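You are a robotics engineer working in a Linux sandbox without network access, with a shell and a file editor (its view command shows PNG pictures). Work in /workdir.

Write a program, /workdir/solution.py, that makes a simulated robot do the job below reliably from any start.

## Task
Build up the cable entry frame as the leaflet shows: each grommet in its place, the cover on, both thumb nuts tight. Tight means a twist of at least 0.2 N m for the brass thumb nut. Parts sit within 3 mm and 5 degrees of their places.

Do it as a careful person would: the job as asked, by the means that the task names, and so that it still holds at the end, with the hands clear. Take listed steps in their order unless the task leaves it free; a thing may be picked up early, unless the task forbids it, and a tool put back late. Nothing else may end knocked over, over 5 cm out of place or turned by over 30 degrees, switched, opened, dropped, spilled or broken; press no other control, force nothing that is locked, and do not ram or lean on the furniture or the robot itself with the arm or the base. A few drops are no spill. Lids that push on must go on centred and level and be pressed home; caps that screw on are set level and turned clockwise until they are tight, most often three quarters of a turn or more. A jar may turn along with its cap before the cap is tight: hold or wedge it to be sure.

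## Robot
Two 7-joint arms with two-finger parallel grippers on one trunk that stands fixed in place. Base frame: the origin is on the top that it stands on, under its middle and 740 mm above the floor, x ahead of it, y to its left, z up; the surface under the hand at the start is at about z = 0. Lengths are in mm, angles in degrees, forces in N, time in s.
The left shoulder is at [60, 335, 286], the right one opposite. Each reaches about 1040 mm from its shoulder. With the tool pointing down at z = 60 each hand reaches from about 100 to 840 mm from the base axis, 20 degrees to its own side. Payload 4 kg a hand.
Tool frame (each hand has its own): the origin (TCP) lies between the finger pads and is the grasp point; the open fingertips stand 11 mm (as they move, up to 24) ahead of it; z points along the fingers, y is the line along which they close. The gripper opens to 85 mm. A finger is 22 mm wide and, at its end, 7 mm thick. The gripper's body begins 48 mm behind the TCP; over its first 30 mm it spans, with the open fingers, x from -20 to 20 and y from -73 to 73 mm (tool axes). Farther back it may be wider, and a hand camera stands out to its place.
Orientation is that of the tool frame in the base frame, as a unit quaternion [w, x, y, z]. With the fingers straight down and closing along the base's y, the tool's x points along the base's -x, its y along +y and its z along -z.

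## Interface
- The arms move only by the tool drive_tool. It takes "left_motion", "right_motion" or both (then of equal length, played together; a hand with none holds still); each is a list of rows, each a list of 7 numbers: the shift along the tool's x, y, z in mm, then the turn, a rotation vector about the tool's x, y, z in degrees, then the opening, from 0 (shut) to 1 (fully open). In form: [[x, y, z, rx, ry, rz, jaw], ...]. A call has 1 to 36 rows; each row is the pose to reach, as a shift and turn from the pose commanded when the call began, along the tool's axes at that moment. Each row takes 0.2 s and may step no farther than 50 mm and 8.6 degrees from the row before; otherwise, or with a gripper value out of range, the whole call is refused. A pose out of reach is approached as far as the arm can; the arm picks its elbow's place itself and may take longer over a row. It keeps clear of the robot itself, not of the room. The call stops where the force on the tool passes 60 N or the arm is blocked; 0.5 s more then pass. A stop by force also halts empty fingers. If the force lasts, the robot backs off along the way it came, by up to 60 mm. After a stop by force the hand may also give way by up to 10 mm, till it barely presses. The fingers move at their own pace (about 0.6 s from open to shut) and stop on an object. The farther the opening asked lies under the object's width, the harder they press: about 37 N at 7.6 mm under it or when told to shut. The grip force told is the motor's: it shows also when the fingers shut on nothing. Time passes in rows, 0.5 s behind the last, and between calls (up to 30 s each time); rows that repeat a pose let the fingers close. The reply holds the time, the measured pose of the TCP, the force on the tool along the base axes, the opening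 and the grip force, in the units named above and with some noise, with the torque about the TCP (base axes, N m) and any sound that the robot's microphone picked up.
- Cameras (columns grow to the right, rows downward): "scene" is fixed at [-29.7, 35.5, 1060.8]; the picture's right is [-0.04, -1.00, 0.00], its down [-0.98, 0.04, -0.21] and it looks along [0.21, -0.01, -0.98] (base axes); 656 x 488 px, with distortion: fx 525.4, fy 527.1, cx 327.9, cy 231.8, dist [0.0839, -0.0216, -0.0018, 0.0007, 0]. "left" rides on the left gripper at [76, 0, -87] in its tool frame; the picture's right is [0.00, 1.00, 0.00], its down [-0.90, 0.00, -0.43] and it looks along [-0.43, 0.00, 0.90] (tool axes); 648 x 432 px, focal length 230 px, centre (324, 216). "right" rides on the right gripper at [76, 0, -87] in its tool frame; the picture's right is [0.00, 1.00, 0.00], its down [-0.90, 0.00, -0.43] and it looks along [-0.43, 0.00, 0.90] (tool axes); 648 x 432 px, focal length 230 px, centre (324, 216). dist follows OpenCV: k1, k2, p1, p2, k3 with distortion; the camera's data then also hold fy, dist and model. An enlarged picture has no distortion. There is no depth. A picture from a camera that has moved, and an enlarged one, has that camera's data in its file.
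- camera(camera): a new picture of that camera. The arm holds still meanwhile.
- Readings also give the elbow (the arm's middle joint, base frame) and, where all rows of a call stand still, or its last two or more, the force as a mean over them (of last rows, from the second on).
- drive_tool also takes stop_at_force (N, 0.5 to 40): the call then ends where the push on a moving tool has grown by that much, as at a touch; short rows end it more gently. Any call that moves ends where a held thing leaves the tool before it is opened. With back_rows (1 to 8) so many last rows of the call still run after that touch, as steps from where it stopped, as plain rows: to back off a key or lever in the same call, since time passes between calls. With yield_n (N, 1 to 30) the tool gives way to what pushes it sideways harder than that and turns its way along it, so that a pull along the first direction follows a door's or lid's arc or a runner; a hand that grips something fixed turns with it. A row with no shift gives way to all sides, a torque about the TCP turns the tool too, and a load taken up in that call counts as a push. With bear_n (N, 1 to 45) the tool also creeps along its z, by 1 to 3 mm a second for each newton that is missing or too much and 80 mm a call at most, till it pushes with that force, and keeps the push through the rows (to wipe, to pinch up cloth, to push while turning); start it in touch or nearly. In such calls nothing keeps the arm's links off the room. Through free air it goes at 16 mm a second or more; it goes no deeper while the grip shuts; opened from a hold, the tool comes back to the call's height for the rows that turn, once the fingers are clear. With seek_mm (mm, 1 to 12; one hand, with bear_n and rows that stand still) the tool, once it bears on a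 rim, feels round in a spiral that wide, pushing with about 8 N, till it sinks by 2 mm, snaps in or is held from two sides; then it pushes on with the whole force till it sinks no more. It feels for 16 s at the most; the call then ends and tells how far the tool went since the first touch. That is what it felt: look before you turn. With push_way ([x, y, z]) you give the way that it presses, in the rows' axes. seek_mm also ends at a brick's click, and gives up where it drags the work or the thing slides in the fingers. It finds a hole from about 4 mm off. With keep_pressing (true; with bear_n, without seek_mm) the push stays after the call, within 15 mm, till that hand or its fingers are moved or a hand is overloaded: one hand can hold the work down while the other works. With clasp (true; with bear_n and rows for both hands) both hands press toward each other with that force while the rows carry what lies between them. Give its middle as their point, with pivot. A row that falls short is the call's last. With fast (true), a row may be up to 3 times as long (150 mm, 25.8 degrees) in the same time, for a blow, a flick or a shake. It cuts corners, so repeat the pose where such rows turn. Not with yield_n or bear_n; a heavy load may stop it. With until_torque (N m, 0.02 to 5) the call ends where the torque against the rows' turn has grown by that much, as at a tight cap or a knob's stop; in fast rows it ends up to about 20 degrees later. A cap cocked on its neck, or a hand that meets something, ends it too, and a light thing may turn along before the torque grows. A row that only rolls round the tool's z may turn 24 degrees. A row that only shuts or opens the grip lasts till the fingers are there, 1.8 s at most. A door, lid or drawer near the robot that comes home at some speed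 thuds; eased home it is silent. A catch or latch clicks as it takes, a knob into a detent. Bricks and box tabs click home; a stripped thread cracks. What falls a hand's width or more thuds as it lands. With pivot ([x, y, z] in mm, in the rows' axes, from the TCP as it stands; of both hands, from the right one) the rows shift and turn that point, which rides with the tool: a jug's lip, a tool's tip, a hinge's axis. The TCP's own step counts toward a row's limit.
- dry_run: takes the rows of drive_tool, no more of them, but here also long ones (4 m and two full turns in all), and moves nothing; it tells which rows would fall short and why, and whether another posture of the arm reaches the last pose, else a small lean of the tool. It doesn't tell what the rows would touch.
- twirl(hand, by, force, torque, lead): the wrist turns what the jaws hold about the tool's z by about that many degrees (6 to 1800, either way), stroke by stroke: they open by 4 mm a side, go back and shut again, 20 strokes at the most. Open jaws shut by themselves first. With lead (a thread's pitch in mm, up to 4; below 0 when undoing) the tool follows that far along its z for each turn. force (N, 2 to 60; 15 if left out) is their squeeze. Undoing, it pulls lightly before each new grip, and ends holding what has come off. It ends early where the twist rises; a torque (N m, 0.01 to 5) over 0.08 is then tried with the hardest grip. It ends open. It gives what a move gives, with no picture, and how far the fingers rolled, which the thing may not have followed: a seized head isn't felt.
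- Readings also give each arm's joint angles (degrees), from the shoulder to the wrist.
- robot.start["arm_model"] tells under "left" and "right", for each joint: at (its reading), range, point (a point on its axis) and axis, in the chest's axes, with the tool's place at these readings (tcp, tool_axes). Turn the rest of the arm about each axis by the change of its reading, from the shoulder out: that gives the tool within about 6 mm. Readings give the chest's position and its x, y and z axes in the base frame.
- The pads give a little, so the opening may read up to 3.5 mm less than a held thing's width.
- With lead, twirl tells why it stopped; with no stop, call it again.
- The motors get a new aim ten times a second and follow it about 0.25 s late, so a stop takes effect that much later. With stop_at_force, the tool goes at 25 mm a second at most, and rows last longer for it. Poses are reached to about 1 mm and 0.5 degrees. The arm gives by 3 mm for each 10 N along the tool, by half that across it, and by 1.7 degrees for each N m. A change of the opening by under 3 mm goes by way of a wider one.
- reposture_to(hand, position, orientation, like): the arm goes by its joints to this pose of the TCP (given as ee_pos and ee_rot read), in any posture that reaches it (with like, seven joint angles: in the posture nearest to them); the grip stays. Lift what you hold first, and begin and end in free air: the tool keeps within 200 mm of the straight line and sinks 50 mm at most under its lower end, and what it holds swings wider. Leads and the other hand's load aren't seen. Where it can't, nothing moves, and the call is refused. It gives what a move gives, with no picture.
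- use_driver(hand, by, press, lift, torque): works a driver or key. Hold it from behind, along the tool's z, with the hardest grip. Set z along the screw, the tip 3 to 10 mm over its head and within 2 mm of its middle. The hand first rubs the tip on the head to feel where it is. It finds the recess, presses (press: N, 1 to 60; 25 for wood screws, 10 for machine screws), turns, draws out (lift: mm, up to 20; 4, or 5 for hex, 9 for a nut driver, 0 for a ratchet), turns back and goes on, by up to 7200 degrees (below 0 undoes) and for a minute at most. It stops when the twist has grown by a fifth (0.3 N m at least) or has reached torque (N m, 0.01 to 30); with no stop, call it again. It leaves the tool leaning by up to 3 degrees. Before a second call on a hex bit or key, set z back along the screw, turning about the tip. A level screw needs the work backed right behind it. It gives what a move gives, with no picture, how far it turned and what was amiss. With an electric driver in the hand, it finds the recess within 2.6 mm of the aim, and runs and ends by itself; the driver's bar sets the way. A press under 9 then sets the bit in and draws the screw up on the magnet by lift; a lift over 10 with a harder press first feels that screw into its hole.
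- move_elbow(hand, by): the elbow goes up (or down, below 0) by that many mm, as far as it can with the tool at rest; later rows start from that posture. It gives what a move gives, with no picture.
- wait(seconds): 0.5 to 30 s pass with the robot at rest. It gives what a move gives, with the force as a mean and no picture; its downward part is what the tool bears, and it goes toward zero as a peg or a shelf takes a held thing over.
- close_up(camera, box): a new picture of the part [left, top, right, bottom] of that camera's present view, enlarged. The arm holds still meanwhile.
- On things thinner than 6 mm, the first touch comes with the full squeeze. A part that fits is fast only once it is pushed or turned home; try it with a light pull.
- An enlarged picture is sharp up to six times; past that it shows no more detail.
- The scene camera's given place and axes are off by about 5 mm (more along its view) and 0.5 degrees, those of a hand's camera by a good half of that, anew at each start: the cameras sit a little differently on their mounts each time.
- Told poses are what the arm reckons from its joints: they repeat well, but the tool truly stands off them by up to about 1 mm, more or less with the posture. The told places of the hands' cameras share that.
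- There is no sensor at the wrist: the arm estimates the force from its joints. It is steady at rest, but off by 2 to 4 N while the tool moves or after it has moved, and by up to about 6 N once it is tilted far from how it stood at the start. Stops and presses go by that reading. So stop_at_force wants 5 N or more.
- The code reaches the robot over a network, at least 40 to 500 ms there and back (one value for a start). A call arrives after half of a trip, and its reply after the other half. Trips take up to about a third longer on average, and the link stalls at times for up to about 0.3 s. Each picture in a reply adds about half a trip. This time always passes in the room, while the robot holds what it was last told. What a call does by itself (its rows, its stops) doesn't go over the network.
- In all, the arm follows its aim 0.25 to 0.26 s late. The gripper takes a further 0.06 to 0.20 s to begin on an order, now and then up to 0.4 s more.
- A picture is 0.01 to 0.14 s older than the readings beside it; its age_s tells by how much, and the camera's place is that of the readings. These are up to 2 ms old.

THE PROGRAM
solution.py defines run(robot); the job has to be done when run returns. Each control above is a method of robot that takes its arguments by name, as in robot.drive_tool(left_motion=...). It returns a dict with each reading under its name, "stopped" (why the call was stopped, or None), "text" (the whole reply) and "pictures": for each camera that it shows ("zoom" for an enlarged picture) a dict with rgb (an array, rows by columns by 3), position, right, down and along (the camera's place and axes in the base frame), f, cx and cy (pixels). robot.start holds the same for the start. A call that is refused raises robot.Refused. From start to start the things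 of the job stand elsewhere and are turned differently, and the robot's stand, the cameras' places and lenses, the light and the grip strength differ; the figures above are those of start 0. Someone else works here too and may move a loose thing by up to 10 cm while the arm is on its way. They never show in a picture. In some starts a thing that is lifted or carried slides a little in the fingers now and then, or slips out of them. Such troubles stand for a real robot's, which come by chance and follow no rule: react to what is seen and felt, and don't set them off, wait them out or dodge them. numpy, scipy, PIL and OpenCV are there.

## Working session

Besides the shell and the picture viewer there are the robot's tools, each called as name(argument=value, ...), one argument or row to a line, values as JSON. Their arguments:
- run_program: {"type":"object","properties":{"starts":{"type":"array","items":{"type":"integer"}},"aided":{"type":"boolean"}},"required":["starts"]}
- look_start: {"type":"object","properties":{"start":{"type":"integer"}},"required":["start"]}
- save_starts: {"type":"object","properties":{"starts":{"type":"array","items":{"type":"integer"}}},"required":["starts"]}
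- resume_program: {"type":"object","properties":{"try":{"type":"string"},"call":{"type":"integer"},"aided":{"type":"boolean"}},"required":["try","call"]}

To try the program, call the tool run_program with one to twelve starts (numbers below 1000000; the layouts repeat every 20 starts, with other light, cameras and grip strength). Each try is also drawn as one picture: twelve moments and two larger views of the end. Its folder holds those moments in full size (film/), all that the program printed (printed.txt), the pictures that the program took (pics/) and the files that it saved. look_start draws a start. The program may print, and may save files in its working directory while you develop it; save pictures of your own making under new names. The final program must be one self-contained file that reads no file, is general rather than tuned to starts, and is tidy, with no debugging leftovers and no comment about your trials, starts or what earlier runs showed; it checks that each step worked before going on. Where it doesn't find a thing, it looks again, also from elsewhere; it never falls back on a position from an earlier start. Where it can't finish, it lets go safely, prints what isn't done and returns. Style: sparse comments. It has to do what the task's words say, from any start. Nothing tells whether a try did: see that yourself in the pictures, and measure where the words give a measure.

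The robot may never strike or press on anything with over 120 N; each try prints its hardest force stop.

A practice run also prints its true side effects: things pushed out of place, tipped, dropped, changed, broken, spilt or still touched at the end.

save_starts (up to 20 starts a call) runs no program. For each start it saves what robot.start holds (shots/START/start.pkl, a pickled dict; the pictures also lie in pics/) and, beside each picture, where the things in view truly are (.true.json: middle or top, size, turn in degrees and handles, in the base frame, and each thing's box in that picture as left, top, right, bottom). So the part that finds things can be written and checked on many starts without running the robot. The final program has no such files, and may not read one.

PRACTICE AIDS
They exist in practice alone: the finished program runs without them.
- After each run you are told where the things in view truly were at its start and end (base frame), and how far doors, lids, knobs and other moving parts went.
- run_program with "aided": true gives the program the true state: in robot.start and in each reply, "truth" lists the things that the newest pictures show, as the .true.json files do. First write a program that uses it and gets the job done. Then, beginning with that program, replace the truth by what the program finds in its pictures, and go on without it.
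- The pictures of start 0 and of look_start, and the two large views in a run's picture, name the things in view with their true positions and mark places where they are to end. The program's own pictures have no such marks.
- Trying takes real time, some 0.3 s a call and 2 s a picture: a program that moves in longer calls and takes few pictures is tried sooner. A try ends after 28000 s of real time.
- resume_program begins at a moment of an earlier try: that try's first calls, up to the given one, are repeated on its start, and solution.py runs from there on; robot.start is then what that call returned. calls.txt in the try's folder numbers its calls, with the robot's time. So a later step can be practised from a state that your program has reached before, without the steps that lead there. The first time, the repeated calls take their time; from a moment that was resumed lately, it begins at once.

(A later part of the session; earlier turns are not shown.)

```bash
cd /workdir && sed -n '485,535p;548,565p;579,614p;628,676p' runs/012_start0/log.txt | cut -c1-200
```

```text
 422.6    73 > insert (<cover [ 0.  0. 85.] yaw0.0 z[0.0, 0.0, 1.0] s1.00>)
 429.9    73   = follow left 29 [[339.7 129.2 150.3] h90.2 [0.2 0.4]] err[-0.4  0.4  0.6] F[1.5 0.  1.2] o19.9 q7 41.8   
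 429.9    73   look 59 left f290
 429.9    73   = in_hand 0.97
 429.9    73   = measure_load [36.9  0.2 22. ] lean [ 1.4 -0.3]
 429.9    73     frame fit 0.78 < [310.1  89.4   0.2] yaw-90.0 z[0.0, -0.0, 1.0] s1.00>
 429.9    73   = measure_frame < [310.1  89.4   0.2] yaw-90.0 z[0.0, -0.0, 1.0] s1.00>
 431.6    73   = follow left 3 [[310.  127.5 139.2] h89.7 [-0.4  1.5]] err[-0.2  0.6  0.6] F[ 0.5 -0.1  0.2] o19.9 q7 39.4   
 432.6    73   = follow left 2 [[309.7 127.  129.7] h90.2 [-0.4  1.5]] err[-0.5  0.1  0.1] F[ 0.6 -1.   1.3] o19.9 q7 37.8   
 433.6    73   = follow left 2 [[310.9 126.8 129.4] h90.2 [-0.4  1.5]] err[ 0.7 -0.1 -0.2] F[ 0.4 -0.7  0.7] o19.9 q7 37.8   
 434.7    73   = follow left 2 [[309.8 126.6 130.6] h89.7 [-0.4  1.1]] err[-0.4 -0.3  1. ] F[0.5 0.5 0.5] o19.9 q7 37.5   
 435.7    73   = follow left 2 [[309.8 127.1 129.1] h90.2 [0.2 1.5]] err[-0.4  0.2 -0.5] F[-0.5 -0.8  1. ] o19.9 q7 38.2   
 436.8    73   = follow left 2 [[310.8 126.9 129.2] h90.2 [-0.4  1.5]] err[ 0.6  0.  -0.4] F[ 0.6 -0.3  0.3] o19.9 q7 37.7   
 438.1    73   = follow left 2 [[311.1 126.1 125.1] h90.2 [-0.6  1.8]] err[ 0.9 -0.8 21.8] F[ 1.2 -1.5  2.2] o19.9 q7 37.3 FAILED stopped in row 1 (left hand): the force on the tool changed by as much
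 439.1    73   = follow left 2 [[310.6 127.3 141.3] h90.2 [-0.6  1.3]] err[-0.5  1.2 -0.3] F[0.4 0.2 0.8] o19.9 q7 38.5   
 440.7    73   = follow left 4 [[340.2 127.5 151.4] h89.7 [-0.4  1.4]] err[ 0.   0.6 -0.2] F[-0.3 -0.5  0.4] o19.9 q7 42.8   
 440.7    73   look 60 left f290
 440.7    74   = in_hand 0.97
 440.7    74   = measure_load [37.3  0.1 21. ] lean [ 0.3 -0.3]
 440.7    74     frame fit 0.76 < [310.   89.7   0.2] yaw-90.0 z[0.0, -0.0, 1.0] s1.00>
 440.7    74   = measure_frame < [310.   89.7   0.2] yaw-90.0 z[0.0, -0.0, 1.0] s1.00>
 442.4    74   = follow left 3 [[310.  127.6 138.6] h90.3 [-0.2  0.2]] err[-0.   0.5  0.3] F[ 0.2 -0.7  1.5] o19.9 q7 37.1   
 443.4    74   = follow left 2 [[309.4 127.3 128.7] h89.7 [-0.1  0.1]] err[-0.6  0.2 -0.6] F[ 0.1 -0.4  0.4] o19.9 q7 36.4   
 444.5    74   = follow left 2 [[310.5 127.1 129.7] h90.3 [-0.1  0.1]] err[0.5 0.  0.4] F[ 1.4 -0.5 -0.1] o19.9 q7 36.1   
 445.5    74   = follow left 2 [[310.3 126.5 129.5] h90.2 [-0.6  0.6]] err[ 0.3 -0.6  0.2] F[ 0.7  0.3 -0.5] o19.9 q7 36.0   
 446.5    74   = follow left 2 [[309.3 127.4 129.4] h90.2 [-0.2  0. ]] err[-0.7  0.3  0.1] F[ 1.5 -0.3  0.5] o19.9 q7 35.9   
 447.6    74   = follow left 2 [[310.5 127.5 129.1] h89.7 [-0.   0.5]] err[ 0.5  0.4 -0.2] F[ 1.5 -0.4  0.9] o19.9 q7 37.1   
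 449.0    74   = follow left 2 [[311.  126.8 125. ] h89.7 [-0.3  1. ]] err[ 1.  -0.3 22. ] F[ 0.5 -0.7  1.2] o19.9 q7 36.9 FAILED stopped in row 1 (left hand): the force on the tool changed by as much
 450.0    74   = follow left 2 [[309.9 126.3 140.6] h89.7 [-0.2  0.4]] err[-1.1 -0.5 -0.7] F[-0.3  0.   0.3] o19.9 q7 37.7   
 451.6    74   = follow left 4 [[339.8 128.  151.1] h90.4 [-0.3  0. ]] err[-0.2  0.9 -0.2] F[ 0.  -0.2  0.9] o19.9 q7 40.4   
 451.6    74   look 61 left f290
 451.6    74   = in_hand 0.96
 451.6    74   = measure_load [37.5  0.1 20.2] lean [-0.5 -0.3]
 451.6    74     frame fit 0.76 < [310.1  89.7   0.2] yaw-90.0 z[0.0, -0.0, 1.0] s1.00>
 451.6    74   = measure_frame < [310.1  89.7   0.2] yaw-90.0 z[0.0, -0.0, 1.0] s1.00>
 453.3    74   = follow left 3 [[310.6 126.9 138.4] h90.0 [-0.1 -0.6]] err[ 0.5 -0.2  0.3] F[ 0.5 -0.6  0.3] o19.9 q7 36.3   
 454.3    74   = follow left 2 [[309.4 127.1 128.8] h90.0 [-0.4 -0.6]] err[-0.7  0.  -0.3] F[ 0.4 -0.8  1.3] o19.9 q7 34.6   
 455.4    74   = follow left 2 [[310.3 127.1 129.5] h90.1 [-0.4 -0.6]] err[0.2 0.  0.4] F[ 0.5 -0.7  1.3] o19.9 q7 34.8   
 456.9    74   = follow left 2 [[310.5 126.8 124.7] h90.0 [-0.5 -0.3]] err[ 0.4 -0.3 21.9] F[ 1.2 -0.5  2.1] o19.9 q7 34.5 FAILED stopped in row 1 (left hand): the force on the tool changed by as much
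 457.9    74   = follow left 2 [[310.5 126.6 141.2] h90.5 [-0.4 -0.4]] err[ 0.  -0.2  0.1] F[0.4 0.  0.5] o19.9 q7 35.8   
 457.9    74   = insert False
 457.9    74 > put_down ()
 457.9    74   look 62 left f270
 457.9    74   = in_hand 0.99
 457.9    74   = measure_load [37.8  0.  19.2] lean [-1.4 -0.4]
 461.2    74   = follow left 10 [[227.6  89.9  51.8] h90.5 [-0.2 -1.6]] err[0.  0.5 0.2] F[ 1.  -0.1  1.1] o19.9 q7 6.6   
 463.4    74   = follow left 2 [[227.6  89.5  25.9] h90.6 [-0.7 -0.8]] err[0.  0.1 2.3] F[ 0.7 -0.1  0.5] o19.9 q7 2.8 FAILED stopped in row 2 (left hand): the force on the tool changed by as much as 
 463.4    74 > release ()
 464.7    74   = follow left 2 [[227.6  89.3  25.8] h90.6 [-0.7 -0.8]] err[ 0.  -0.2 -0.1] F[ 0.  -0.7  1. ] o28.7 q7 2.8   
 465.9    74   = follow left 3 [[227.1  89.   71.1] h90.6 [-0.6 -0.7]] err[-0.5 -0.4  0.2] F[ 0.8 -0.1  0.7] o28.7 q7 8.2   
 465.9    74   = plan (0.61, <grasp left [[228.1  52.1  27.9] h90.6 [-0.2  0.6]] w20 j34 direct=True>)
 475.4    76 > insert (<cover [ 0.  0. 85.] yaw0.0 z[0.0, 0.0, 1.0] s1.00>)
 478.4    76   = follow left 11 [[340.4  90.  150. ] h90.1 [ 0.1 -0.2]] err[ 0.1 -0.  -0.1] F[1.5 0.1 0.1] o19.9 q7 34.4   
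 478.4    76   look 64 left f305
 478.4    76   = in_hand 0.94
 478.4    76   = measure_load [ 0.3  0.1 19.8] lean [ 0.5 -0.1]
 478.4    76     frame fit 0.79 < [310.   89.4   0.2] yaw-90.0 z[0.0, -0.0, 1.0] s1.00>
 478.4    76   = measure_frame < [310.   89.4   0.2] yaw-90.0 z[0.0, -0.0, 1.0] s1.00>
 480.1    76   = follow left 3 [[310.   90.1 137.1] h90.2 [-0.2  0.5]] err[-0.1  0.2 -0.1] F[ 0.1 -0.3  0.7] o19.9 q7 30.8   
 481.1    76   = follow left 2 [[310.   89.7 128. ] h90.2 [-0.2  0.5]] err[-0.1 -0.2 -0.2] F[ 0.9 -1.1  1.4] o19.9 q7 29.9   
 483.2    76   = follow left 2 [[309.9  89.4 105.7] h89.7 [-0.2  0.5]] err[-0.2 -0.5  3.8] F[ 1.2 -0.8  1.7] o19.9 q7 28.0 FAILED stopped in row 2 (left hand): the force on the tool changed by as much
 483.2    76   = insert True
 483.2    76 > release (45.00)
 484.4    76   = follow left 2 [[309.9  89.3 105.6] h89.7 [-0.2  0.5]] err[ 0.  -0.1 -0.1] F[1.1 0.  1.1] o28.7 q7 28.0   
 485.6    76   = follow left 3 [[310.2  89.  150.8] h89.7 [-0.2  0.5]] err[ 0.3 -0.4  0.1] F[ 0.7 -1.5  1.7] o28.7 q7 32.2   
 485.6    76   look 65 left f320
 485.6    76     frame fit 0.59 < [309.9  89.2   0.1] yaw-90.0 z[0.0, -0.0, 1.0] s1.00>
 485.6    76   = measure_frame < [309.9  89.2   0.1] yaw-90.0 z[0.0, -0.0, 1.0] s1.00>
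 485.6    76   = height_in_seat 1.43
 495.9    77 > insert (<nut [-75.   0.  99.] yaw0.0 z[0.0, 0.0, 1.0] s1.00>)
 503.1    77   = follow left 29 [[310.1 163.7 152.9] h-99.4 [-0.2  0.1]] err[ 0.4 -0.   0.2] F[ 1.7 -0.1  1.4] o25.5 q7 -109.0   
 503.1    77   look 67 left f741
 503.1    77   = in_hand 0.99
 503.1    77   = measure_load [ 0.4  0.  20.7] lean [ 0.2 -0.1]
 503.1    77     frame fit 0.79 < [310.5  89.4   0. ] yaw-90.1 z[0.0, -0.0, 1.0] s1.00>
 503.1    77   = measure_frame < [310.5  89.4   0. ] yaw-90.1 z[0.0, -0.0, 1.0] s1.00>
 504.6    77   = follow left 2 [[310.5 164.6 139.2] h-99.4 [-0.2  0.1]] err[0.  0.6 0.2] F[ 0.3 -0.3  1.1] o25.5 q7 -108.0   
 505.7    77   = follow left 2 [[311.  164.1 130.4] h-99.5 [-0.2  0.1]] err[0.5 0.1 0.4] F[ 1.1 -0.3  0.7] o25.5 q7 -107.5   
 506.7    77   = follow left 2 [[310.5 163.3 129.9] h-99.5 [0.2 0.6]] err[ 0.  -0.7 -0.1] F[ 0.3 -1.   0.9] o25.5 q7 -109.1   
 507.7    77   = follow left 2 [[310.5 164.2 129.9] h-98.9 [-0.2  0.1]] err[ 0.   0.2 -0.1] F[-0.1 -1.3  0.6] o25.5 q7 -107.8   
 508.8    77   = follow left 2 [[310.5 164.2 129.7] h-99.5 [-0.2  0.1]] err[ 0.   0.2 -0.3] F[ 0.4 -0.8  0.7] o25.5 q7 -107.4   
 509.9    77   = follow left 2 [[310.3 164.1 126. ] h-99.5 [-0.2  0.1]] err[-0.2  0.1  3.6] F[ 1.1 -1.2  2.3] o25.5 q7 -107.2 FAILED stopped in row 2 (left hand): the force on the tool changed by as m
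 517.8    78   = follow left 33 [[310.8 164.7 125.3] h10.6 [-0.2 -0.1]] err[0.1 0.1 1.2] F[0.5 0.1 4. ] o25.2 q7 103.8   
 518.8    78   = follow left 2 [[310.8 164.7 125.3] h10.7 [-0.2 -0.1]] err[ 0.  0. -4.] F[ 2.1 -2.  -7.9] o25.2 q7 103.9   
 519.9    78   = follow left 2 [[310.8 164.7 125.3] h10.7 [-0.2 -0.1]] err[0. 0. 0.] F[ 1.3 -1.3 -8.6] o25.2 q7 103.8   
 519.9    78   = start_thread True
 519.9    78   = insert True
 519.9    78 > tighten (<nut [-75.   0.  99.] yaw0.0 z[0.0, 0.0, 1.0] s1.00>)
 521.7    78   = follow left 2 [[310.9 164.7 125.3] h10.7 [-0.2 -0.1]] err[0.1 0.  0. ] F[0.2 0.3 1.6] o36.4 q7 103.8   
 522.8    78   = follow left 2 [[311.1 164.3 128.2] h10.4 [0.  0.1]] err[ 0.5 -0.1  2.8] F[0.4 0.6 0.2] o36.4 q7 104.5   
 523.8    78   = follow left 2 [[310.2 164.5 125.7] h10.4 [0.  0.1]] err[-0.4  0.1  0.3] F[ 0.9 -0.1  1.7] o36.4 q7 104.0   
 583.1    78   twirl 720 0.35 [310.3, 164.3, 123.4] 720.0 6 None 
 642.0    78   twirl 720 0.35 [310.3, 164.3, 122.1] 720.0 6 None 
 693.8    78   twirl 720 0.35 [310.4, 164.2, 121.3] 483.0 6 the twist at the wrist rose to the torque asked for 
 702.6    78   twirl 90 0.35 [310.6, 163.7, 121.3] 90.0 2 None 
 716.0    78   twirl 720 0.35 [310.3, 163.9, 121.4] 29.0 2 the twist at the wrist rose to the torque asked for 
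 734.1    78   twirl 90 0.35 [310.2, 164.2, 121.3] 1.0 2 the twist at the wrist rose to the torque asked for 
 734.1    78   = tighten True
 734.1    78 > release (45.00)
 735.5    78   = follow left 2 [[310.2 164.2 121.3] h-15.3 [0.3 0.9]] err[0. 0. 0.] F[0.8 0.  0.6] o47.6 q7 112.8   
 736.8    78   = follow left 3 [[309.9 164.4 166.2] h-15.3 [0.3 0.9]] err[-0.3  0.2 -0.1] F[1.2 0.1 0.6] o47.6 q7 118.9   
 736.8    78   look 68 left f1013
 736.8    78     frame fit 1.00 < [310.   89.7  -0.1] yaw-90.1 z[0.0, -0.0, 1.0] s1.00>
 736.8    78   = measure_frame < [310.   89.7  -0.1] yaw-90.1 z[0.0, -0.0, 1.0] s1.00>
 736.8    78   = height_in_seat 0.11
 748.2    79 > insert (<nut [75.  0. 99.] yaw0.0 z[0.0, 0.0, 1.0] s1.00>)
 757.2    79   = follow left 38 [[310.   15.  157.4] h-120.0 [0.2 0.1]] err[-0.1 -0.4 -0.2] F[-0.2 -0.7 -0.1] o25.2 q7 -108.2   
 757.2    79   look 70 left f764
 757.2    79   = in_hand 1.00
 757.2    79   = measure_load [-0.   0.  25.2] lean [-0.8  0. ]
 757.2    79     frame fit 0.81 < [310.3  89.6   0. ] yaw-90.1 z[0.0, 0.0, 1.0] s1.00>
 757.2    79   = measure_frame < [310.3  89.6   0. ] yaw-90.1 z[0.0, 0.0, 1.0] s1.00>
 758.7    79   = follow left 2 [[310.4  15.8 143.7] h-120.0 [-0.1 -1. ]] err[0.  0.8 0.2] F[ 0.6 -0.9  0.8] o25.2 q7 -106.4   
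 759.8    79   = follow left 2 [[310.5  14.6 134.6] h-120.5 [-0.  -0.9]] err[ 0.1 -0.4  0.1] F[ 0.2 -0.3  0.2] o25.2 q7 -105.9   
 760.8    79   = follow left 2 [[310.7  15.6 134.7] h-120.0 [-0.1 -1. ]] err[0.3 0.6 0.2] F[ 1.1 -0.1  0.4] o25.2 q7 -106.2   
 761.8    79   = follow left 2 [[309.6  14.3 134.5] h-120.0 [ 0.3 -0.3]] err[-0.8 -0.7 -0. ] F[ 1.5 -0.7  1.2] o25.2 q7 -107.4   
 762.8    79   = follow left 2 [[310.3  15.5 134.3] h-120.4 [-0.2 -1.1]] err[-0.1  0.5 -0.2] F[ 0.9 -0.2  1.2] o25.2 q7 -105.7   
 763.9    79   = follow left 2 [[310.5  15.1 134.1] h-120.4 [ 0.  -0.4]] err[ 0.1  0.1 -0.4] F[ 0.6 -0.7  0.4] o25.2 q7 -106.7   
 765.2    79   = follow left 2 [[310.   14.7 130.1] h-119.9 [ 0.  -0.4]] err[-0.4 -0.3  3.2] F[1.  0.6 2.4] o25.2 q7 -107.1 FAILED stopped in row 2 (left hand): the force on the tool changed by as muc
 773.0    79   = follow left 33 [[310.1  14.3 129. ] h-9.8 [ 0.3 -0.6]] err[ 0.4 -0.2  0.8] F[0.3 1.1 4.1] o25.2 q7 96.7   
 774.1    79   = follow left 2 [[310.1  14.3 129. ] h-9.6 [ 0.2 -0.6]] err[ 0.  0. -4.] F[ 1.4 -0.4 -6.9] o25.2 q7 96.7   
 775.1    79   = follow left 2 [[310.1  14.3 129. ] h-9.6 [ 0.2 -0.6]] err[0. 0. 0.] F[ 1.7  0.1 -8.1] o25.2 q7 96.7   
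 775.1    79   = start_thread True
 775.1    79   = insert True
 775.1    79 > tighten (<nut [75.  0. 99.] yaw0.0 z[0.0, 0.0, 1.0] s1.00>)
 776.8    79   = follow left 2 [[310.1  14.3 129.1] h-9.6 [ 0.2 -0.6]] err[ 0.  -0.   0.1] F[1.  0.4 1.1] o36.4 q7 96.7   
 777.8    79   = follow left 2 [[309.9  14.2 128. ] h-9.8 [0.2 0. ]] err[-0.3 -0.4  2.6] F[1.2 0.7 1. ] o36.4 q7 97.1   
 778.8    79   = follow left 2 [[309.9  14.3 125.8] h-9.8 [0.2 0. ]] err[-0.3 -0.3  0.4] F[-0.3 -0.2  0.2] o36.4 q7 96.9   
 837.2    80   twirl 720 0.35 [310.0, 14.4, 124.9] 720.0 5 None 
 895.5    80   twirl 720 0.35 [310.8, 14.1, 124.2] 720.0 5 None 
 971.2    80   twirl 720 0.35 [310.4, 14.8, 123.5] 564.0 8 the twist at the wrist rose to the torque asked for 
 984.5    80   twirl 90 0.35 [310.2, 14.7, 123.5] 31.0 2 the twist at the wrist rose to the torque asked for 
 993.4    80   twirl 90 0.35 [310.1, 14.0, 123.5] 90.0 2 None 
1026.8    80   twirl 720 0.35 [309.6, 14.0, 123.8] 59.0 4 the twist at the wrist rose to the torque asked for 
1038.3    80   twirl 90 0.35 [309.7, 13.8, 123.6] 1.0 2 the twist at the wrist rose to the torque asked for 
1038.3    80   = tighten True
1038.3    80 > release (45.00)
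1039.5    80   = follow left 2 [[309.7  13.8 123.6] h83.4 [-0.9 -0.5]] err[0. 0. 0.] F[ 1.3 -0.4  1. ] o47.6 q7 25.8   
1040.8    80   = follow left 3 [[309.3  13.7 169.6] h83.4 [-1.  -0.5]] err[-0.4 -0.1  1. ] F[ 1.3 -0.2  1.2] o47.6 q7 28.8   
1040.8    80   look 71 left f1013
1040.8    80     frame fit 0.97 < [310.   89.5   0. ] yaw-90.1 z[0.0, 0.0, 1.0] s1.00>
1040.8    80   = measure_frame < [310.   89.5   0. ] yaw-90.1 z[0.0, 0.0, 1.0] s1.00>
1040.8    80   = height_in_seat 0.43
1040.8    80 > clear_hand ()
1040.8    80 > release (65.00)
1042.4    80   = follow left 2 [[309.3  13.7 169.3] h83.4 [-0.9 -0.5]] err[-0.2 -0.1  0.3] F[ 1.3 -0.5  0.9] o56.3 q7 28.8   
1043.8    80   = follow left 4 [[309.5  14.  234.4] h83.4 [-1.  -0.5]] err[0.1 0.3 0.3] F[ 1.6 -0.3  1.5] o56.3 q7 32.5   
1043.8    80 > park (left)
1048.4    80   = follow left 19 [[300.  520.5 329.5] h89.8 [-0.   0.2]] err[ 0.   0.5 -0.5] F[ 1.7 -0.6  0.7] o85.0 q7 128.8   
1048.4    80 PRINT Done: all grommets are in place, the cover is on and both nuts are tight.
1053.5    80   = follow right 21 [[274.4  89.  159.3] h-0.3 [-0.2  0.3]] err[-0.6 -0.5 -0.7] F[ 0.4 -3.1  2. ] o85.0 q7 95.7   
1053.5    80   look 72 right f534
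1053.5    80 > park (right)
1059.0    80   = follow right 22 [[ 299.8 -520.6  329.6] h-90.0 [ 0. -0.]] err[-0.2 -0.6 -0.4] F[-1.6 -1.3  1.7] o85.0 q7 128.5   
```

View /workdir/runs/012_start0/film.png

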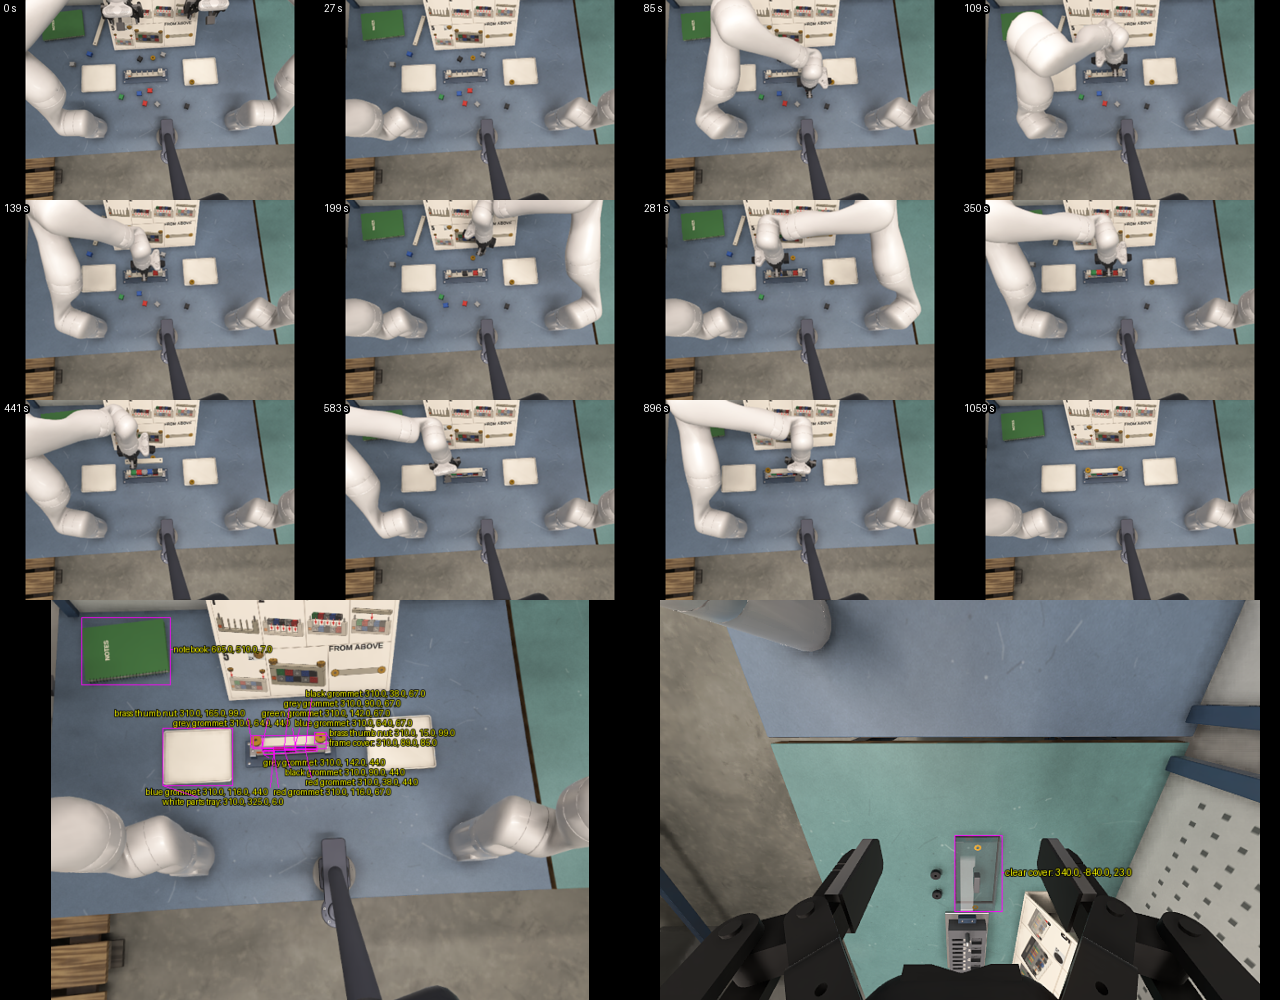

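```bash
cd /workdir && grep -n "choose\|> take\|> insert\|= insert\|put_down\|PRINT\|height_in\|UNREACHED" runs/012_start7/log.txt | cut -c1-230 | head -50; echo; grep -n "choose\|> take\|= insert\|put_down\|PRINT\|height_in\|UNREACHED" runs/012_start12/log.txt | cut -c1-230 | head -44; cat tmp/p1.py
```

```text
59:  71.5    24 PRINT The leaflet shows, from the mark on: bottom row grey blue black grey red - top row green red grey blue black
63:  71.5    24   = choose (<blue [159.7 -47.6  11.9] yaw152.9 z[-0.0, -0.01, 1.0] s0.72>, <blue [-26.    0.   43.5] yaw0.0 z[0.0, 0.0, 1.0] s1.00>)
70:  77.5    25 > take (<grasp left [[159.5 -47.   31.8] h153.2 [ 0.1 -0.1]] w20 j34 direct=True>, <blue [159.4 -47.   12.6] yaw153.2 z[0.0, 0.0, 1.0] s1.00>)
75:  85.8    25 > insert (<blue [-26.    0.   43.5] yaw0.0 z[0.0, 0.0, 1.0] s1.00>)
85:  96.0    25   = insert True
92:  99.4    26   = height_in_seat 1.17
96:  99.4    26   = choose (<black [170.9  41.4  11.5] yaw122.6 z[0.02, -0.03, 1.0] s0.65>, <black [ 0.   0.  43.5] yaw0.0 z[0.0, 0.0, 1.0] s1.00>)
103: 103.6    27 > take (<grasp left [[170.8  41.6  31.2] h123.2 [-0.  -0.1]] w20 j34 direct=True>, <black [170.8  41.6  12. ] yaw123.2 z[0.0, -0.0, 1.0] s1.00>)
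108: 111.6    27 > insert (<black [ 0.   0.  43.5] yaw0.0 z[0.0, 0.0, 1.0] s1.00>)
121: 124.7    27   = insert True
128: 128.3    27   = height_in_seat 0.61
132: 128.3    28   = choose (<grey [363.3  21.5  11.6] yaw63.5 z[-0.01, -0.0, 1.0] s0.60>, <grey [-52.    0.   43.5] yaw0.0 z[0.0, 0.0, 1.0] s1.00>)
139: 132.3    28 > take (<grasp left [[362.9  20.7  34.4] h63.6 [-0.  -0.1]] w20 j34 direct=True>, <grey [362.9  20.7  12.7] yaw63.6 z[0.0, -0.0, 1.0] s1.00>)
144: 140.3    28 > insert (<grey [-52.    0.   43.5] yaw0.0 z[0.0, 0.0, 1.0] s1.00>)
154: 149.9    29   = insert True
161: 153.1    29   = height_in_seat 1.36
165: 153.1    29   = choose (<grey [ 64.7 138.9  11.8] yaw-7.1 z[-0.0, -0.01, 1.0] s0.72>, <grey [26.   0.  43.5] yaw0.0 z[0.0, 0.0, 1.0] s1.00>)
174: 167.5    30 > take (<grasp right [[ 64.5 139.4  31.7] h-7.4 [-0.  -0.2]] w20 j34 direct=True>, <grey [ 64.5 139.4  12.5] yaw172.6 z[-0.0, 0.0, 1.0] s1.00>)
179: 175.4    30 > insert (<grey [26.   0.  43.5] yaw0.0 z[0.0, 0.0, 1.0] s1.00>)
193: 191.8    31   = insert True
200: 194.8    31   = height_in_seat 1.14
203: 194.8    31   = choose (<red [ 368.5 -298.4   11.7] yaw92.1 z[0.01, -0.0, 1.0] s0.68>, <red [52.   0.  43.5] yaw0.0 z[0.0, 0.0, 1.0] s1.00>)
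210: 199.0    32 > take (<grasp right [[ 368.2 -297.5   33.7] h-88.5 [ 0.1 -0.1]] w20 j34 direct=True>, <red [ 368.3 -297.6   12. ] yaw91.5 z[-0.0, -0.0, 1.0] s1.00>)
215: 207.2    32 > insert (<red [52.   0.  43.5] yaw0.0 z[0.0, 0.0, 1.0] s1.00>)
225: 217.8    32   = insert True
232: 221.2    32   = height_in_seat 0.90
235: 221.2    32   = choose (<green [370.6 -76.2  11.8] yaw-0.9 z[-0.0, 0.0, 1.0] s0.69>, <green [-52.    0.   66.5] yaw0.0 z[0.0, 0.0, 1.0] s1.00>)
242: 226.6    33 > take (<grasp right [[370.4 -75.5  31.2] h179.1 [ 0. -0.]] w20 j34 direct=True>, <green [370.4 -75.5  12.1] yaw-0.9 z[-0.0, -0.0, 1.0] s1.00>)
247: 234.6    33 > insert (<green [-52.    0.   66.5] yaw0.0 z[0.0, 0.0, 1.0] s1.00>)
257: 244.8    33   = insert True
264: 248.0    34   = height_in_seat 0.88
267: 248.0    34   = choose (<blue [368.   85.6  11.8] yaw9.2 z[0.01, -0.03, 1.0] s0.65>, <blue [26.   0.  66.5] yaw0.0 z[0.0, 0.0, 1.0] s1.00>)
274: 253.1    35 > take (<grasp right [[367.8  85.6  31.7] h-170.8 [-0.  -0.1]] w20 j34 direct=True>, <blue [367.8  85.6  12.6] yaw9.2 z[-0.0, 0.0, 1.0] s1.00>)
279: 261.1    35 > insert (<blue [26.   0.  66.5] yaw0.0 z[0.0, 0.0, 1.0] s1.00>)
292: 274.6    35   = insert True
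299: 277.4    35   = height_in_seat 1.04
302: 277.4    36   = choose (<red [221.2 190.2  15.5] yaw63.5 z[0.03, -0.0, 1.0] s0.69>, <red [-26.    0.   66.5] yaw0.0 z[0.0, 0.0, 1.0] s1.00>)
309: 281.7    36 > take (<grasp right [[221.6 189.8  35. ] h-115.1 [ 0.  -0.1]] w20 j29 direct=True>, <red [221.6 189.8  15.9] yaw64.9 z[-0.0, -0.0, 1.0] s1.00>)
314: 289.8    36 > insert (<red [-26.    0.   66.5] yaw0.0 z[0.0, 0.0, 1.0] s1.00>)
324: 298.8    37   = insert True
331: 301.8    37   = height_in_seat 0.50
334: 301.8    37   = choose (<grey [322.5 -50.6  11.2] yaw86.8 z[0.03, -0.03, 1.0] s0.63>, <grey [ 0.   0.  66.5] yaw0.0 z[0.0, 0.0, 1.0] s1.00>)
341: 308.1    39 > take (<grasp right [[321.8 -50.1  31.4] h176.6 [-0.  0.]] w25 j39 direct=False>, <grey [321.8 -50.1  12.4] yaw86.6 z[0.0, -0.0, 1.0] s1.00>)
346: 316.4    39 > put_down ()
350: 316.4    54 PRINT Looking again: there is no free spot for the grey grommet
352: 316.4    54 > put_down ()
356: 316.4    69 PRINT Looking again: there is no free spot for the grey grommet
358: 316.4    69 > put_down ()
362: 316.4    84 PRINT Looking again: there is no free spot for the grey grommet
364: 316.4    84 > put_down ()

60:  77.7    26 PRINT The leaflet shows, from the mark on: bottom row grey blue black grey red - top row green red grey blue black
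62:  77.7    26   = choose (<grey [350.   31.1  11. ] yaw161.3 z[0.0, 0.04, 1.0] s0.62>, <grey [-52.    0.   43.5] yaw0.0 z[0.0, 0.0, 1.0] s1.00>)
69:  84.4    26 > take (<grasp left [[350.1  30.9  34.1] h161.6 [ 0.  -0.1]] w20 j34 direct=True>, <grey [350.1  30.9  12.4] yaw161.6 z[0.0, 0.0, 1.0] s1.00>)
87: 109.0    27   = insert True
94: 112.2    27   = height_in_seat 1.19
96: 112.2    27   = choose (<blue [362.9  97.2  11.9] yaw90.4 z[0.01, 0.0, 1.0] s0.69>, <blue [-26.    0.   43.5] yaw0.0 z[0.0, 0.0, 1.0] s1.00>)
103: 116.0    28 > take (<grasp left [[362.9  96.4  31.7] h90.3 [-0.  -0.1]] w20 j34 direct=True>, <blue [362.9  96.5  12.5] yaw90.3 z[0.0, -0.0, 1.0] s1.00>)
118: 135.4    28   = insert True
125: 138.8    28   = height_in_seat 1.02
127: 138.8    28   = choose (<grey [171.8 -65.1  11.4] yaw88.0 z[-0.02, -0.0, 1.0] s0.61>, <grey [26.   0.  43.5] yaw0.0 z[0.0, 0.0, 1.0] s1.00>)
134: 143.1    29 > take (<grasp left [[171.5 -65.5  31.8] h85.2 [-0.  -0.1]] w20 j34 direct=True>, <grey [171.5 -65.5  12.6] yaw85.2 z[0.0, -0.0, 1.0] s1.00>)
153: 167.4    29   = insert True
160: 171.5    30   = height_in_seat 1.22
162: 171.5    30   = choose (<red [423.3  84.8  12. ] yaw46.9 z[0.0, 0.0, 1.0] s0.63>, <red [52.   0.  43.5] yaw0.0 z[0.0, 0.0, 1.0] s1.00>)
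169: 176.3    30 > take (<grasp left [[423.2  84.1  34.1] h46.8 [-0.1 -0.2]] w20 j34 direct=True>, <red [423.3  84.1  12.4] yaw46.8 z[0.0, -0.0, 1.0] s1.00>)
184: 195.9    31   = insert True
191: 199.7    31   = height_in_seat 1.88
193: 199.7    31   = choose (<black [ 373.5 -328.1   11.6] yaw162.8 z[-0.02, -0.02, 1.0] s0.64>, <black [ 0.   0.  43.5] yaw0.0 z[0.0, 0.0, 1.0] s1.00>)
202: 213.8    32 > take (<grasp right [[ 373.4 -327.7   30.8] h163.1 [ 0.2 -0. ]] w20 j34 direct=True>, <black [ 373.4 -327.7   11.6] yaw163.1 z[0.0, 0.0, 1.0] s1.00>)
217: 234.8    32   = insert True
224: 238.7    32   = height_in_seat 0.26
226: 238.7    32   = choose (<green [379.8 140.9  11.8] yaw120.5 z[-0.01, 0.0, 1.0] s0.77>, <green [-52.    0.   66.5] yaw0.0 z[0.0, 0.0, 1.0] s1.00>)
233: 243.1    33 > take (<grasp right [[379.4 140.7  30.6] h-59.6 [0. 0.]] w20 j34 direct=True>, <green [379.4 140.7  11.5] yaw120.4 z[0.0, -0.0, 1.0] s1.00>)
252: 266.9    34   = insert True
259: 270.4    34   = height_in_seat 0.85
261: 270.4    34   = choose (<blue [ 142.2 -140.5   11.8] yaw126.5 z[0.02, 0.01, 1.0] s0.75>, <blue [26.   0.  66.5] yaw0.0 z[0.0, 0.0, 1.0] s1.00>)
270: 287.3    35 > take (<grasp left [[ 141.7 -140.9   32.1] h126.6 [ 0. -0.]] w20 j34 direct=True>, <blue [ 141.7 -140.9   12.9] yaw126.6 z[0.0, 0.0, 1.0] s1.00>)
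303: 326.4    35   = insert True
310: 330.1    36   = height_in_seat 1.15
314: 330.1    36   = choose (<black [381.  361.7  11.8] yaw59.0 z[0.01, 0.01, 1.0] s0.67>, <black [52.   0.  66.5] yaw0.0 z[0.0, 0.0, 1.0] s1.00>)
321: 335.7    37 > take (<grasp left [[381.2 361.   31.7] h58.9 [-0.1 -0.2]] w20 j34 direct=True>, <black [381.2 361.   12.5] yaw58.9 z[0.0, -0.0, 1.0] s1.00>)
336: 355.9    37   = insert True
343: 359.5    38   = height_in_seat 0.68
346: 359.5    38   = choose (<red [ 464.6 -273.1   11.4] yaw147.1 z[-0.03, 0.01, 1.0] s0.72>, <red [-26.    0.   66.5] yaw0.0 z[0.0, 0.0, 1.0] s1.00>)
355: 372.0    39 > take (<grasp right [[ 459.9 -280.9   28.1] h-121.9 [ 0.6 29.8]] w25 j39 direct=False>, <red [ 465.  -273.    11.7] yaw148.0 z[-0.01, 0.0, 1.0] s1.00>)
360: 381.2    39 > put_down ()
364: 381.2    69 PRINT Looking again: there is no free spot for the red grommet
366: 381.2    69 > put_down ()
370: 381.2   100 PRINT Looking again: there is no free spot for the red grommet
372: 381.2   100 > put_down ()
376: 381.2   128 PRINT Looking again: there is no free spot for the red grommet
378: 381.2   128 > put_down ()
382: 381.2   155 PRINT Looking again: there is no free spot for the red grommet
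384: 381.2   155 > put_down ()
exec(open('tmp/d2.py').read().split("\nif __name__")[0])
class FakeRobot:
    def __init__(s,i): s.start=pickle.load(open(f'shots/{i}/start.pkl','rb'))
def world(i):
    job=Job(FakeRobot(i)); sc=job.scene; T=truth(i)
    sc.frame=Thing(FRAME,at(*FR[i],0,-90)); sc.leaflet=screens_of(i)[0]
    sc.furniture=[sc.leaflet,Thing(WALL,at(FR[i][0]+392))]+[Thing(TRAY,at(*t['centre'][:2],0,t['yaw'])) for t in T if 'tray' in t['name']]
    for t in T:
        for key,shape in(('grommet',GROMMET),('nut',NUT),('cover',COVER)):
            if key in t['name']: sc.loose.append(Thing(shape,at(*t['centre'][:2],t['centre'][2]-.5,t['yaw']),t['name'].split()[0] if key=='grommet' else key))
    rows=[['grey','blue','black','grey','red'],['green','red','grey','blue','black']]
    job.find_mark=lambda:0; job.read_leaflet=lambda:rows
    import io,contextlib
    with contextlib.redirect_stdout(io.StringIO()): job.prepare()
    return job
if __name__=='__main__':
  for i in range(int(sys.argv[1]), int(sys.argv[2])):
    job=world(i); sc=job.scene; sc.bench=bare_bench(sviews(i)); job.active=job.arms[0]
    for a in job.arms: a.aim=a.tool=hand_pose((300,a.side*450,330),a.side*90); a.wrist=-a.side*a.wind(a.aim)
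    out=[];t0=time.time(); worst=0
    def move(arm,T,op,load=None):
        w=next(sc.ways(arm,T,op,load),None)
        arm.aim=arm.tool=T; arm.wrist=-arm.side*arm.wind(T)
        return '!' if w is None else '^%.0f'%w[0][2,3]*int(w[0][2,3]>160)+'v'*(len(w)>3)
    while job.open_seats():
        t1=time.time()
        try: part,seat=job.choose(job.open_seats()[0])
        except Trouble as e: out.append(str(e)); break
        c,g=job.plan(part,seat); arm=g.arm
        if arm is not job.active: a=job.active; a.aim=a.tool=hand_pose((300,a.side*520,330),a.side*90); a.wrist=-a.side*a.wind(a.aim)
        job.active=arm
        m=move(arm,at(z=45)@g.tool,g.jaw)
        load=part.to(inv(g.tool)@part.pose); sc.loose.remove(part); arm.opening=g.width
        tag=f"{part.kind[:3]}{arm.name[0].upper()}"+(f" {c:.0f}" if c>3 else '')+m
        if g.direct:
            T=sc.seatings(arm,load,seat,g.width)[0]
            tag+=move(arm,at(z=135-seat.place[2]-20*(seat.shape is GROMMET))@T,g.width,load); sc.fitted.append(seat)
        else:
            T=next(sc.set_downs(arm,load,seat),None)
            tag+=f' STAGE{part.place[:2].round()} w{g.width:.0f} j{g.jaw:.0f} tilt{tilt_of(g.tool):.0f} ->'
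            if T is None: out.append(tag+' NONE'); break
            tag+=str((T@load.pose)[:2,3].round())+move(arm,at(z=25)@T,g.width,load); sc.loose.append(load.to(T@load.pose))
        out.append(tag); worst=max(worst,time.time()-t1)
    print(i,'; '.join(out),'| %.1f s worst %.1f'%(time.time()-t0,worst))
```

```bash
cd /workdir && sed -n '20,60p' runs/012_start3/log.txt | cut -c1-200;  grep -n "choose\|= insert\|put_down\|PRINT\|height_in\|UNREACHED\|twirl\|start_thread" runs/012_start3/log.txt | cut -c1-200 | tail -32; cat tmp/d8.py; cat tmp/truth.py
```

```text
  23.1     2   = follow right 11 [[ 299.5 -450.3  330. ] h-89.9 [0.1 0.1]] err[-0.5 -0.3  0. ] F[-0.4 -1.8  0.5] o85.3 q7 118.1   
  23.1     2   look 6 right f492
  23.1     2   look 7 right f492
  23.1     2 > park (right)
  25.3     2   = follow right 6 [[ 300.1 -519.7  329.8] h-90.3 [-0.3 -0. ]] err[ 0.1  0.3 -0.2] F[ 1.  -0.6 -0.6] o85.3 q7 128.0   
  27.1     2   = follow left 6 [[299.8 450.4 329.8] h89.8 [-0.1 -0.1]] err[-0.2  0.4 -0.2] F[-1.   2.5 -0.1] o85.3 q7 117.6   
  27.1     2   look 8 left f496
  27.1     2   look 9 left f492
  30.3     2   = follow left 11 [[301.1 149.5 329.8] h90.1 [-0. -0.]] err[ 1.1 -0.5 -0.2] F[-1.9  1.3 -1.1] o85.3 q7 53.5   
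  30.3     2   look 10 left f496
  30.3     2   look 11 left f492
  30.3     5     frame fit 0.72 < [309.8  -9.5  -0.2] yaw-90.5 z[-0.0, 0.0, 1.0] s1.00>
  30.3     5     frame fit 0.44 < [309.5 -43.8  -0.1] yaw-90.7 z[-0.0, 0.0, 1.0] s1.00>
  30.3     5     frame fit 0.09 < [  65.  -570.9   -0.1] yaw-179.5 z[-0.0, -0.0, 1.0] s1.00>
  30.3     5     frame fit 0.35 < [310.3  38.2   0.1] yaw-90.1 z[0.0, 0.0, 1.0] s1.00>
  30.3    24   = survey < [309.8  -9.5  -0.2] yaw-90.5 z[-0.0, 0.0, 1.0] s1.00>
      < [572.1 -75.6   0. ] yaw-92.4 z[-0.0, -0.0, 1.0] s1.00>
      < [705.   0.   0.] yaw0.0 z[0.0, 0.0, 1.0] s1.00>
      < [282.2 274.1   0.1] yaw91.8 z[-0.0, 0.0, 1.0] s1.00>
      < [ 312.2 -244.6    0.1] yaw90.1 z[-0.0, -0.0, 1.0] s1.00>
      <cover [334.6   8.7  17.9] yaw89.6 z[0.0, 1.0, 0.05] s1.00>
      <nut [ 356.9 -414.4    7. ] yaw-0.0 z[0.0, 0.01, 1.0] s0.96>
      <nut [ 424.9 -208.7    7. ] yaw0.1 z[-0.02, 0.02, 1.0] s0.78>
      <black [437.8 -17.1  11.5] yaw67.7 z[-0.03, -0.01, 1.0] s0.76>
      <green [247.6 272.7  15.4] yaw54.3 z[-0.01, 0.01, 1.0] s0.72>
      <grey [ 206.9 -125.4   11.7] yaw4.2 z[0.01, 0.02, 1.0] s0.69>
      <blue [237.4 -39.8  11.7] yaw-2.4 z[0.01, -0.01, 1.0] s0.67>
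      <black [418.3  38.   11.7] yaw94.9 z[-0.0, -0.0, 1.0] s0.67>
      <blue [171.7 -48.8  12.2] yaw55.3 z[-0.0, -0.01, 1.0] s0.66>
      <grey [183.5 116.9  11.8] yaw111.2 z[0.02, 0.02, 1.0] s0.64>
      <red [421.8 105.3  11.9] yaw15.1 z[0.01, 0.0, 1.0] s0.62>
      <grey [228.6 336.3  15.5] yaw30.6 z[0.01, -0.01, 1.0] s0.62>
      <red [340.3 138.8  11.7] yaw18.9 z[0.01, 0.0, 1.0] s0.58>
      <green [553.9 303.8  11.5] yaw-0.0 z[0.02, 0.01, 1.0] s0.51>
      <nut [420.8 269.2   7.5] yaw0.0 z[0.0, 0.0, 1.0] s0.48>
      <nut [533.5 144.4  12.5] yaw-177.3 z[-0.0, 1.0, 0.0] s0.46>
      <grey [435.6 415.9  11.6] yaw80.5 z[-0.01, 0.04, 1.0] s0.45>
  56.9    24   = follow left 19 [[275.3  -8.7 159.6] h-0.2 [0.2 0.1]] err[ 0.6  0.6 -0.2] F[-1.4 -0.2  0.2] o85.3 q7 89.5   
  56.9    24   look 12 left f546
  56.9    24     frame fit 0.85 < [311.2  -9.2   0.3] yaw-90.0 z[0.0, 0.0, 1.0] s1.00>
  56.9    24   = shows_mark True
285: 241.2    34   = insert True
292: 244.0    34   = height_in_seat 1.12
294: 244.0    34   = choose (<red [421.8 105.3  11.9] yaw15.1 z[0.01, 0.0, 1.0] s0.62>, <red [-26.    0.   66.5] yaw0.0 z[0.0, 0.0, 1.0] s1.00>)
320: 267.1    35   = insert True
327: 270.1    35   = height_in_seat 1.19
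329: 270.1    35   = choose (<green [247.6 272.7  15.4] yaw54.3 z[-0.01, 0.01, 1.0] s0.72>, <green [-52.    0.   66.5] yaw0.0 z[0.0, 0.0, 1.0] s1.00>)
355: 292.0    36   = insert True
362: 294.8    36   = height_in_seat 1.21
364: 294.8    37   = choose (<grey [228.6 336.3  15.5] yaw30.6 z[0.01, -0.01, 1.0] s0.62>, <grey [ 0.   0.  66.5] yaw0.0 z[0.0, 0.0, 1.0] s1.00>)
386: 314.3    38   = insert True
393: 317.2    38   = height_in_seat 1.01
395: 317.2    40 PRINT Looking again: there is no room to take: cover
424: 335.6    54   = choose (<cover [430.2 343.3   6.7] yaw82.7 z[0.01, -0.09, 1.0] s1.00>, <cover [ 0.  0. 85.] yaw0.0 z[0.0, 0.0, 1.0] s1.00>)
446: 371.1    56   = insert True
453: 373.9    56   = height_in_seat 1.00
457: 373.9    57   = choose (<nut [ 356.7 -414.9    6.9] yaw-0.1 z[-0.0, 0.0, 1.0] s0.93>, <nut [-75.   0.  99.] yaw0.0 z[0.0, 0.0, 1.0] s1.00>)
488: 422.3    58   = start_thread True
489: 422.3    58   = insert True
495: 487.2    58   twirl 720 0.35 [310.0, 64.7, 123.6] 720.0 6 None 
496: 547.0    58   twirl 720 0.35 [310.1, 64.9, 121.5] 720.0 6 None 
497: 598.5    58   twirl 720 0.35 [309.7, 65.3, 119.6] 473.0 6 the twist at the wrist rose to the torque asked for 
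498: 610.0    58   twirl 90 0.35 [309.6, 65.2, 119.4] 1.0 2 the twist at the wrist rose to the torque asked for 
506: 612.3    59   = height_in_seat 0.24
508: 612.3    59   = choose (<nut [ 425.  -208.7    6.9] yaw0.2 z[-0.02, 0.03, 1.0] s0.78>, <nut [75.  0. 99.] yaw0.0 z[0.0, 0.0, 1.0] s1.00>)
533: 645.2    60   = start_thread True
534: 645.2    60   = insert True
538: 708.7    60   twirl 720 0.35 [309.3, -84.9, 127.0] 720.0 6 None 
539: 768.5    60   twirl 720 0.35 [309.1, -85.0, 125.2] 720.0 6 None 
540: 822.1    60   twirl 720 0.35 [309.3, -85.4, 124.0] 483.0 6 the twist at the wrist rose to the torque asked for 
541: 833.3    60   twirl 90 0.35 [309.3, -85.1, 124.1] 1.0 2 the twist at the wrist rose to the torque asked for 
549: 835.6    60   = height_in_seat -0.18
556: 844.5    60 PRINT Done: all grommets are in place, the cover is on and both nuts are tight.
exec(open('tmp/d2.py').read().split("\nif __name__")[0])
ims=[]
for i in range(int(sys.argv[1]), int(sys.argv[2])):
    vs = sviews(i); T = truth(i); t0 = time.time()
    bench=bare_bench(vs); t1=time.time()
    field=edge_field(vs,9)
    fr=find_large(vs,FRAME,match_lines(field,rectangle(228,68),range(0,180,3),3),(3,3,1,.3,.3,3))
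    lines=[(np.array([a,-96.5]),np.array([b,-96.5]),w) for a,b,w in((-210,210,1),(-270,-214,-2),(214,270,-2))]
    lf=find_large(vs,LEAFLET,match_lines(edge_field(vs,3),lines,range(-150,-30,1),3),(6,6,1,.3,.3,2))
    sc=[fr[0][1],lf[0][1]]
    tr=find_large(vs,TRAY,match_lines(field,rectangle(168,138),range(0,180,3),3),(3,3,.5,.3,.3,3),sc)
    cv=find_large(vs,COVER,[at(z=6.5)@T_ for T_ in match_lines(field,rectangle(170,21),range(0,180,3),4)],(3,3,2,2,2,3),sc)
    t2=time.time()
    def e(f,name):
        c=[t for t in T if name in t['name']]
        return ' '.join('%.2f%s'%(s,'*%.1f'%d if (d:=min([np.hypot(*(th.place[:2]-t['centre'][:2])) for t in c]+[999]))<12 else '') for s,th in f)
    T.append(dict(name='FR',centre=(*FR[i],0)))
    print(i,'frame',e(fr,'FR'),'| leaf',e(lf,'leaflet'),'| tray',e(tr,'tray'),'| cover',e(cv,'cover'),'far %.0f'%(cells_of(bench)[:,0].max()-FR[i][0]))
    things=sc+[t for s,t in tr[:2]]+[cv[0][1]]+screens_of(i)[2:]
    parts=find_parts(vs,bench,things)
    G=[t for t in T if 'grommet' in t['name'] or 'nut' in t['name']]
    tru=[];fal=[]
    for s,p in parts:
        m=[t for t in G if np.hypot(*(p.place[:2]-t['centre'][:2]))<8 and p.kind in t['name']]
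        if m: G.remove(m[0]); tru.append('%.2f'%s+('' if p.pose[2,2]>.9 else 'R'))
        else: fal.append('%s %.2f (%.0f,%.0f)'%(p.kind,s,*p.place[:2]))
    print('    true',' '.join(tru[-5:]),'MISSED' if G else '',[(t['name'],t['centre']) for t in G] or '','false',fal,'t %.1f %.1f %.1f'%(t1-t0,t2-t1,time.time()-t2))
    ims.append(np.dstack([bench.T[::-1,::-1].astype(np.uint8)*255]*3)[::2,::2].copy())
mont(ims,5,f'tmp/b{sys.argv[1]}.png')
import json,pickle,numpy as np
def truth(i):
    out={}
    for c in ['scene','left','right']:
        for t in json.load(open(f'/workdir/shots/{i}/pics/000_{c}.true.json'))['things']:
            out[(t['name'],tuple(t['centre']))]=t
    return list(out.values())
if __name__=='__main__':
  for i in range(20):
    s=pickle.load(open(f'shots/{i}/start.pkl','rb'))
    T=truth(i)
    print(i,len(T),'L',s['left_ee_pos'],s['left_ee_rot'],'R',s['right_ee_pos'],s['right_ee_rot'],'ch',s['chest position'], 'sh',s['arm_model']['left']['point'][1])
    print('   ','; '.join(f"{t['name'].replace(' grommet','').replace('brass thumb ','').replace('white parts ','').replace('frame ','')} {t['centre'][0]:.0f},{t['centre'][1]:.0f},{t['centre'][2]:.0f} y{t['yaw']:.0f}"+(f" T{t['tilt']}" if t['tilt'] else '') for t in T))
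```

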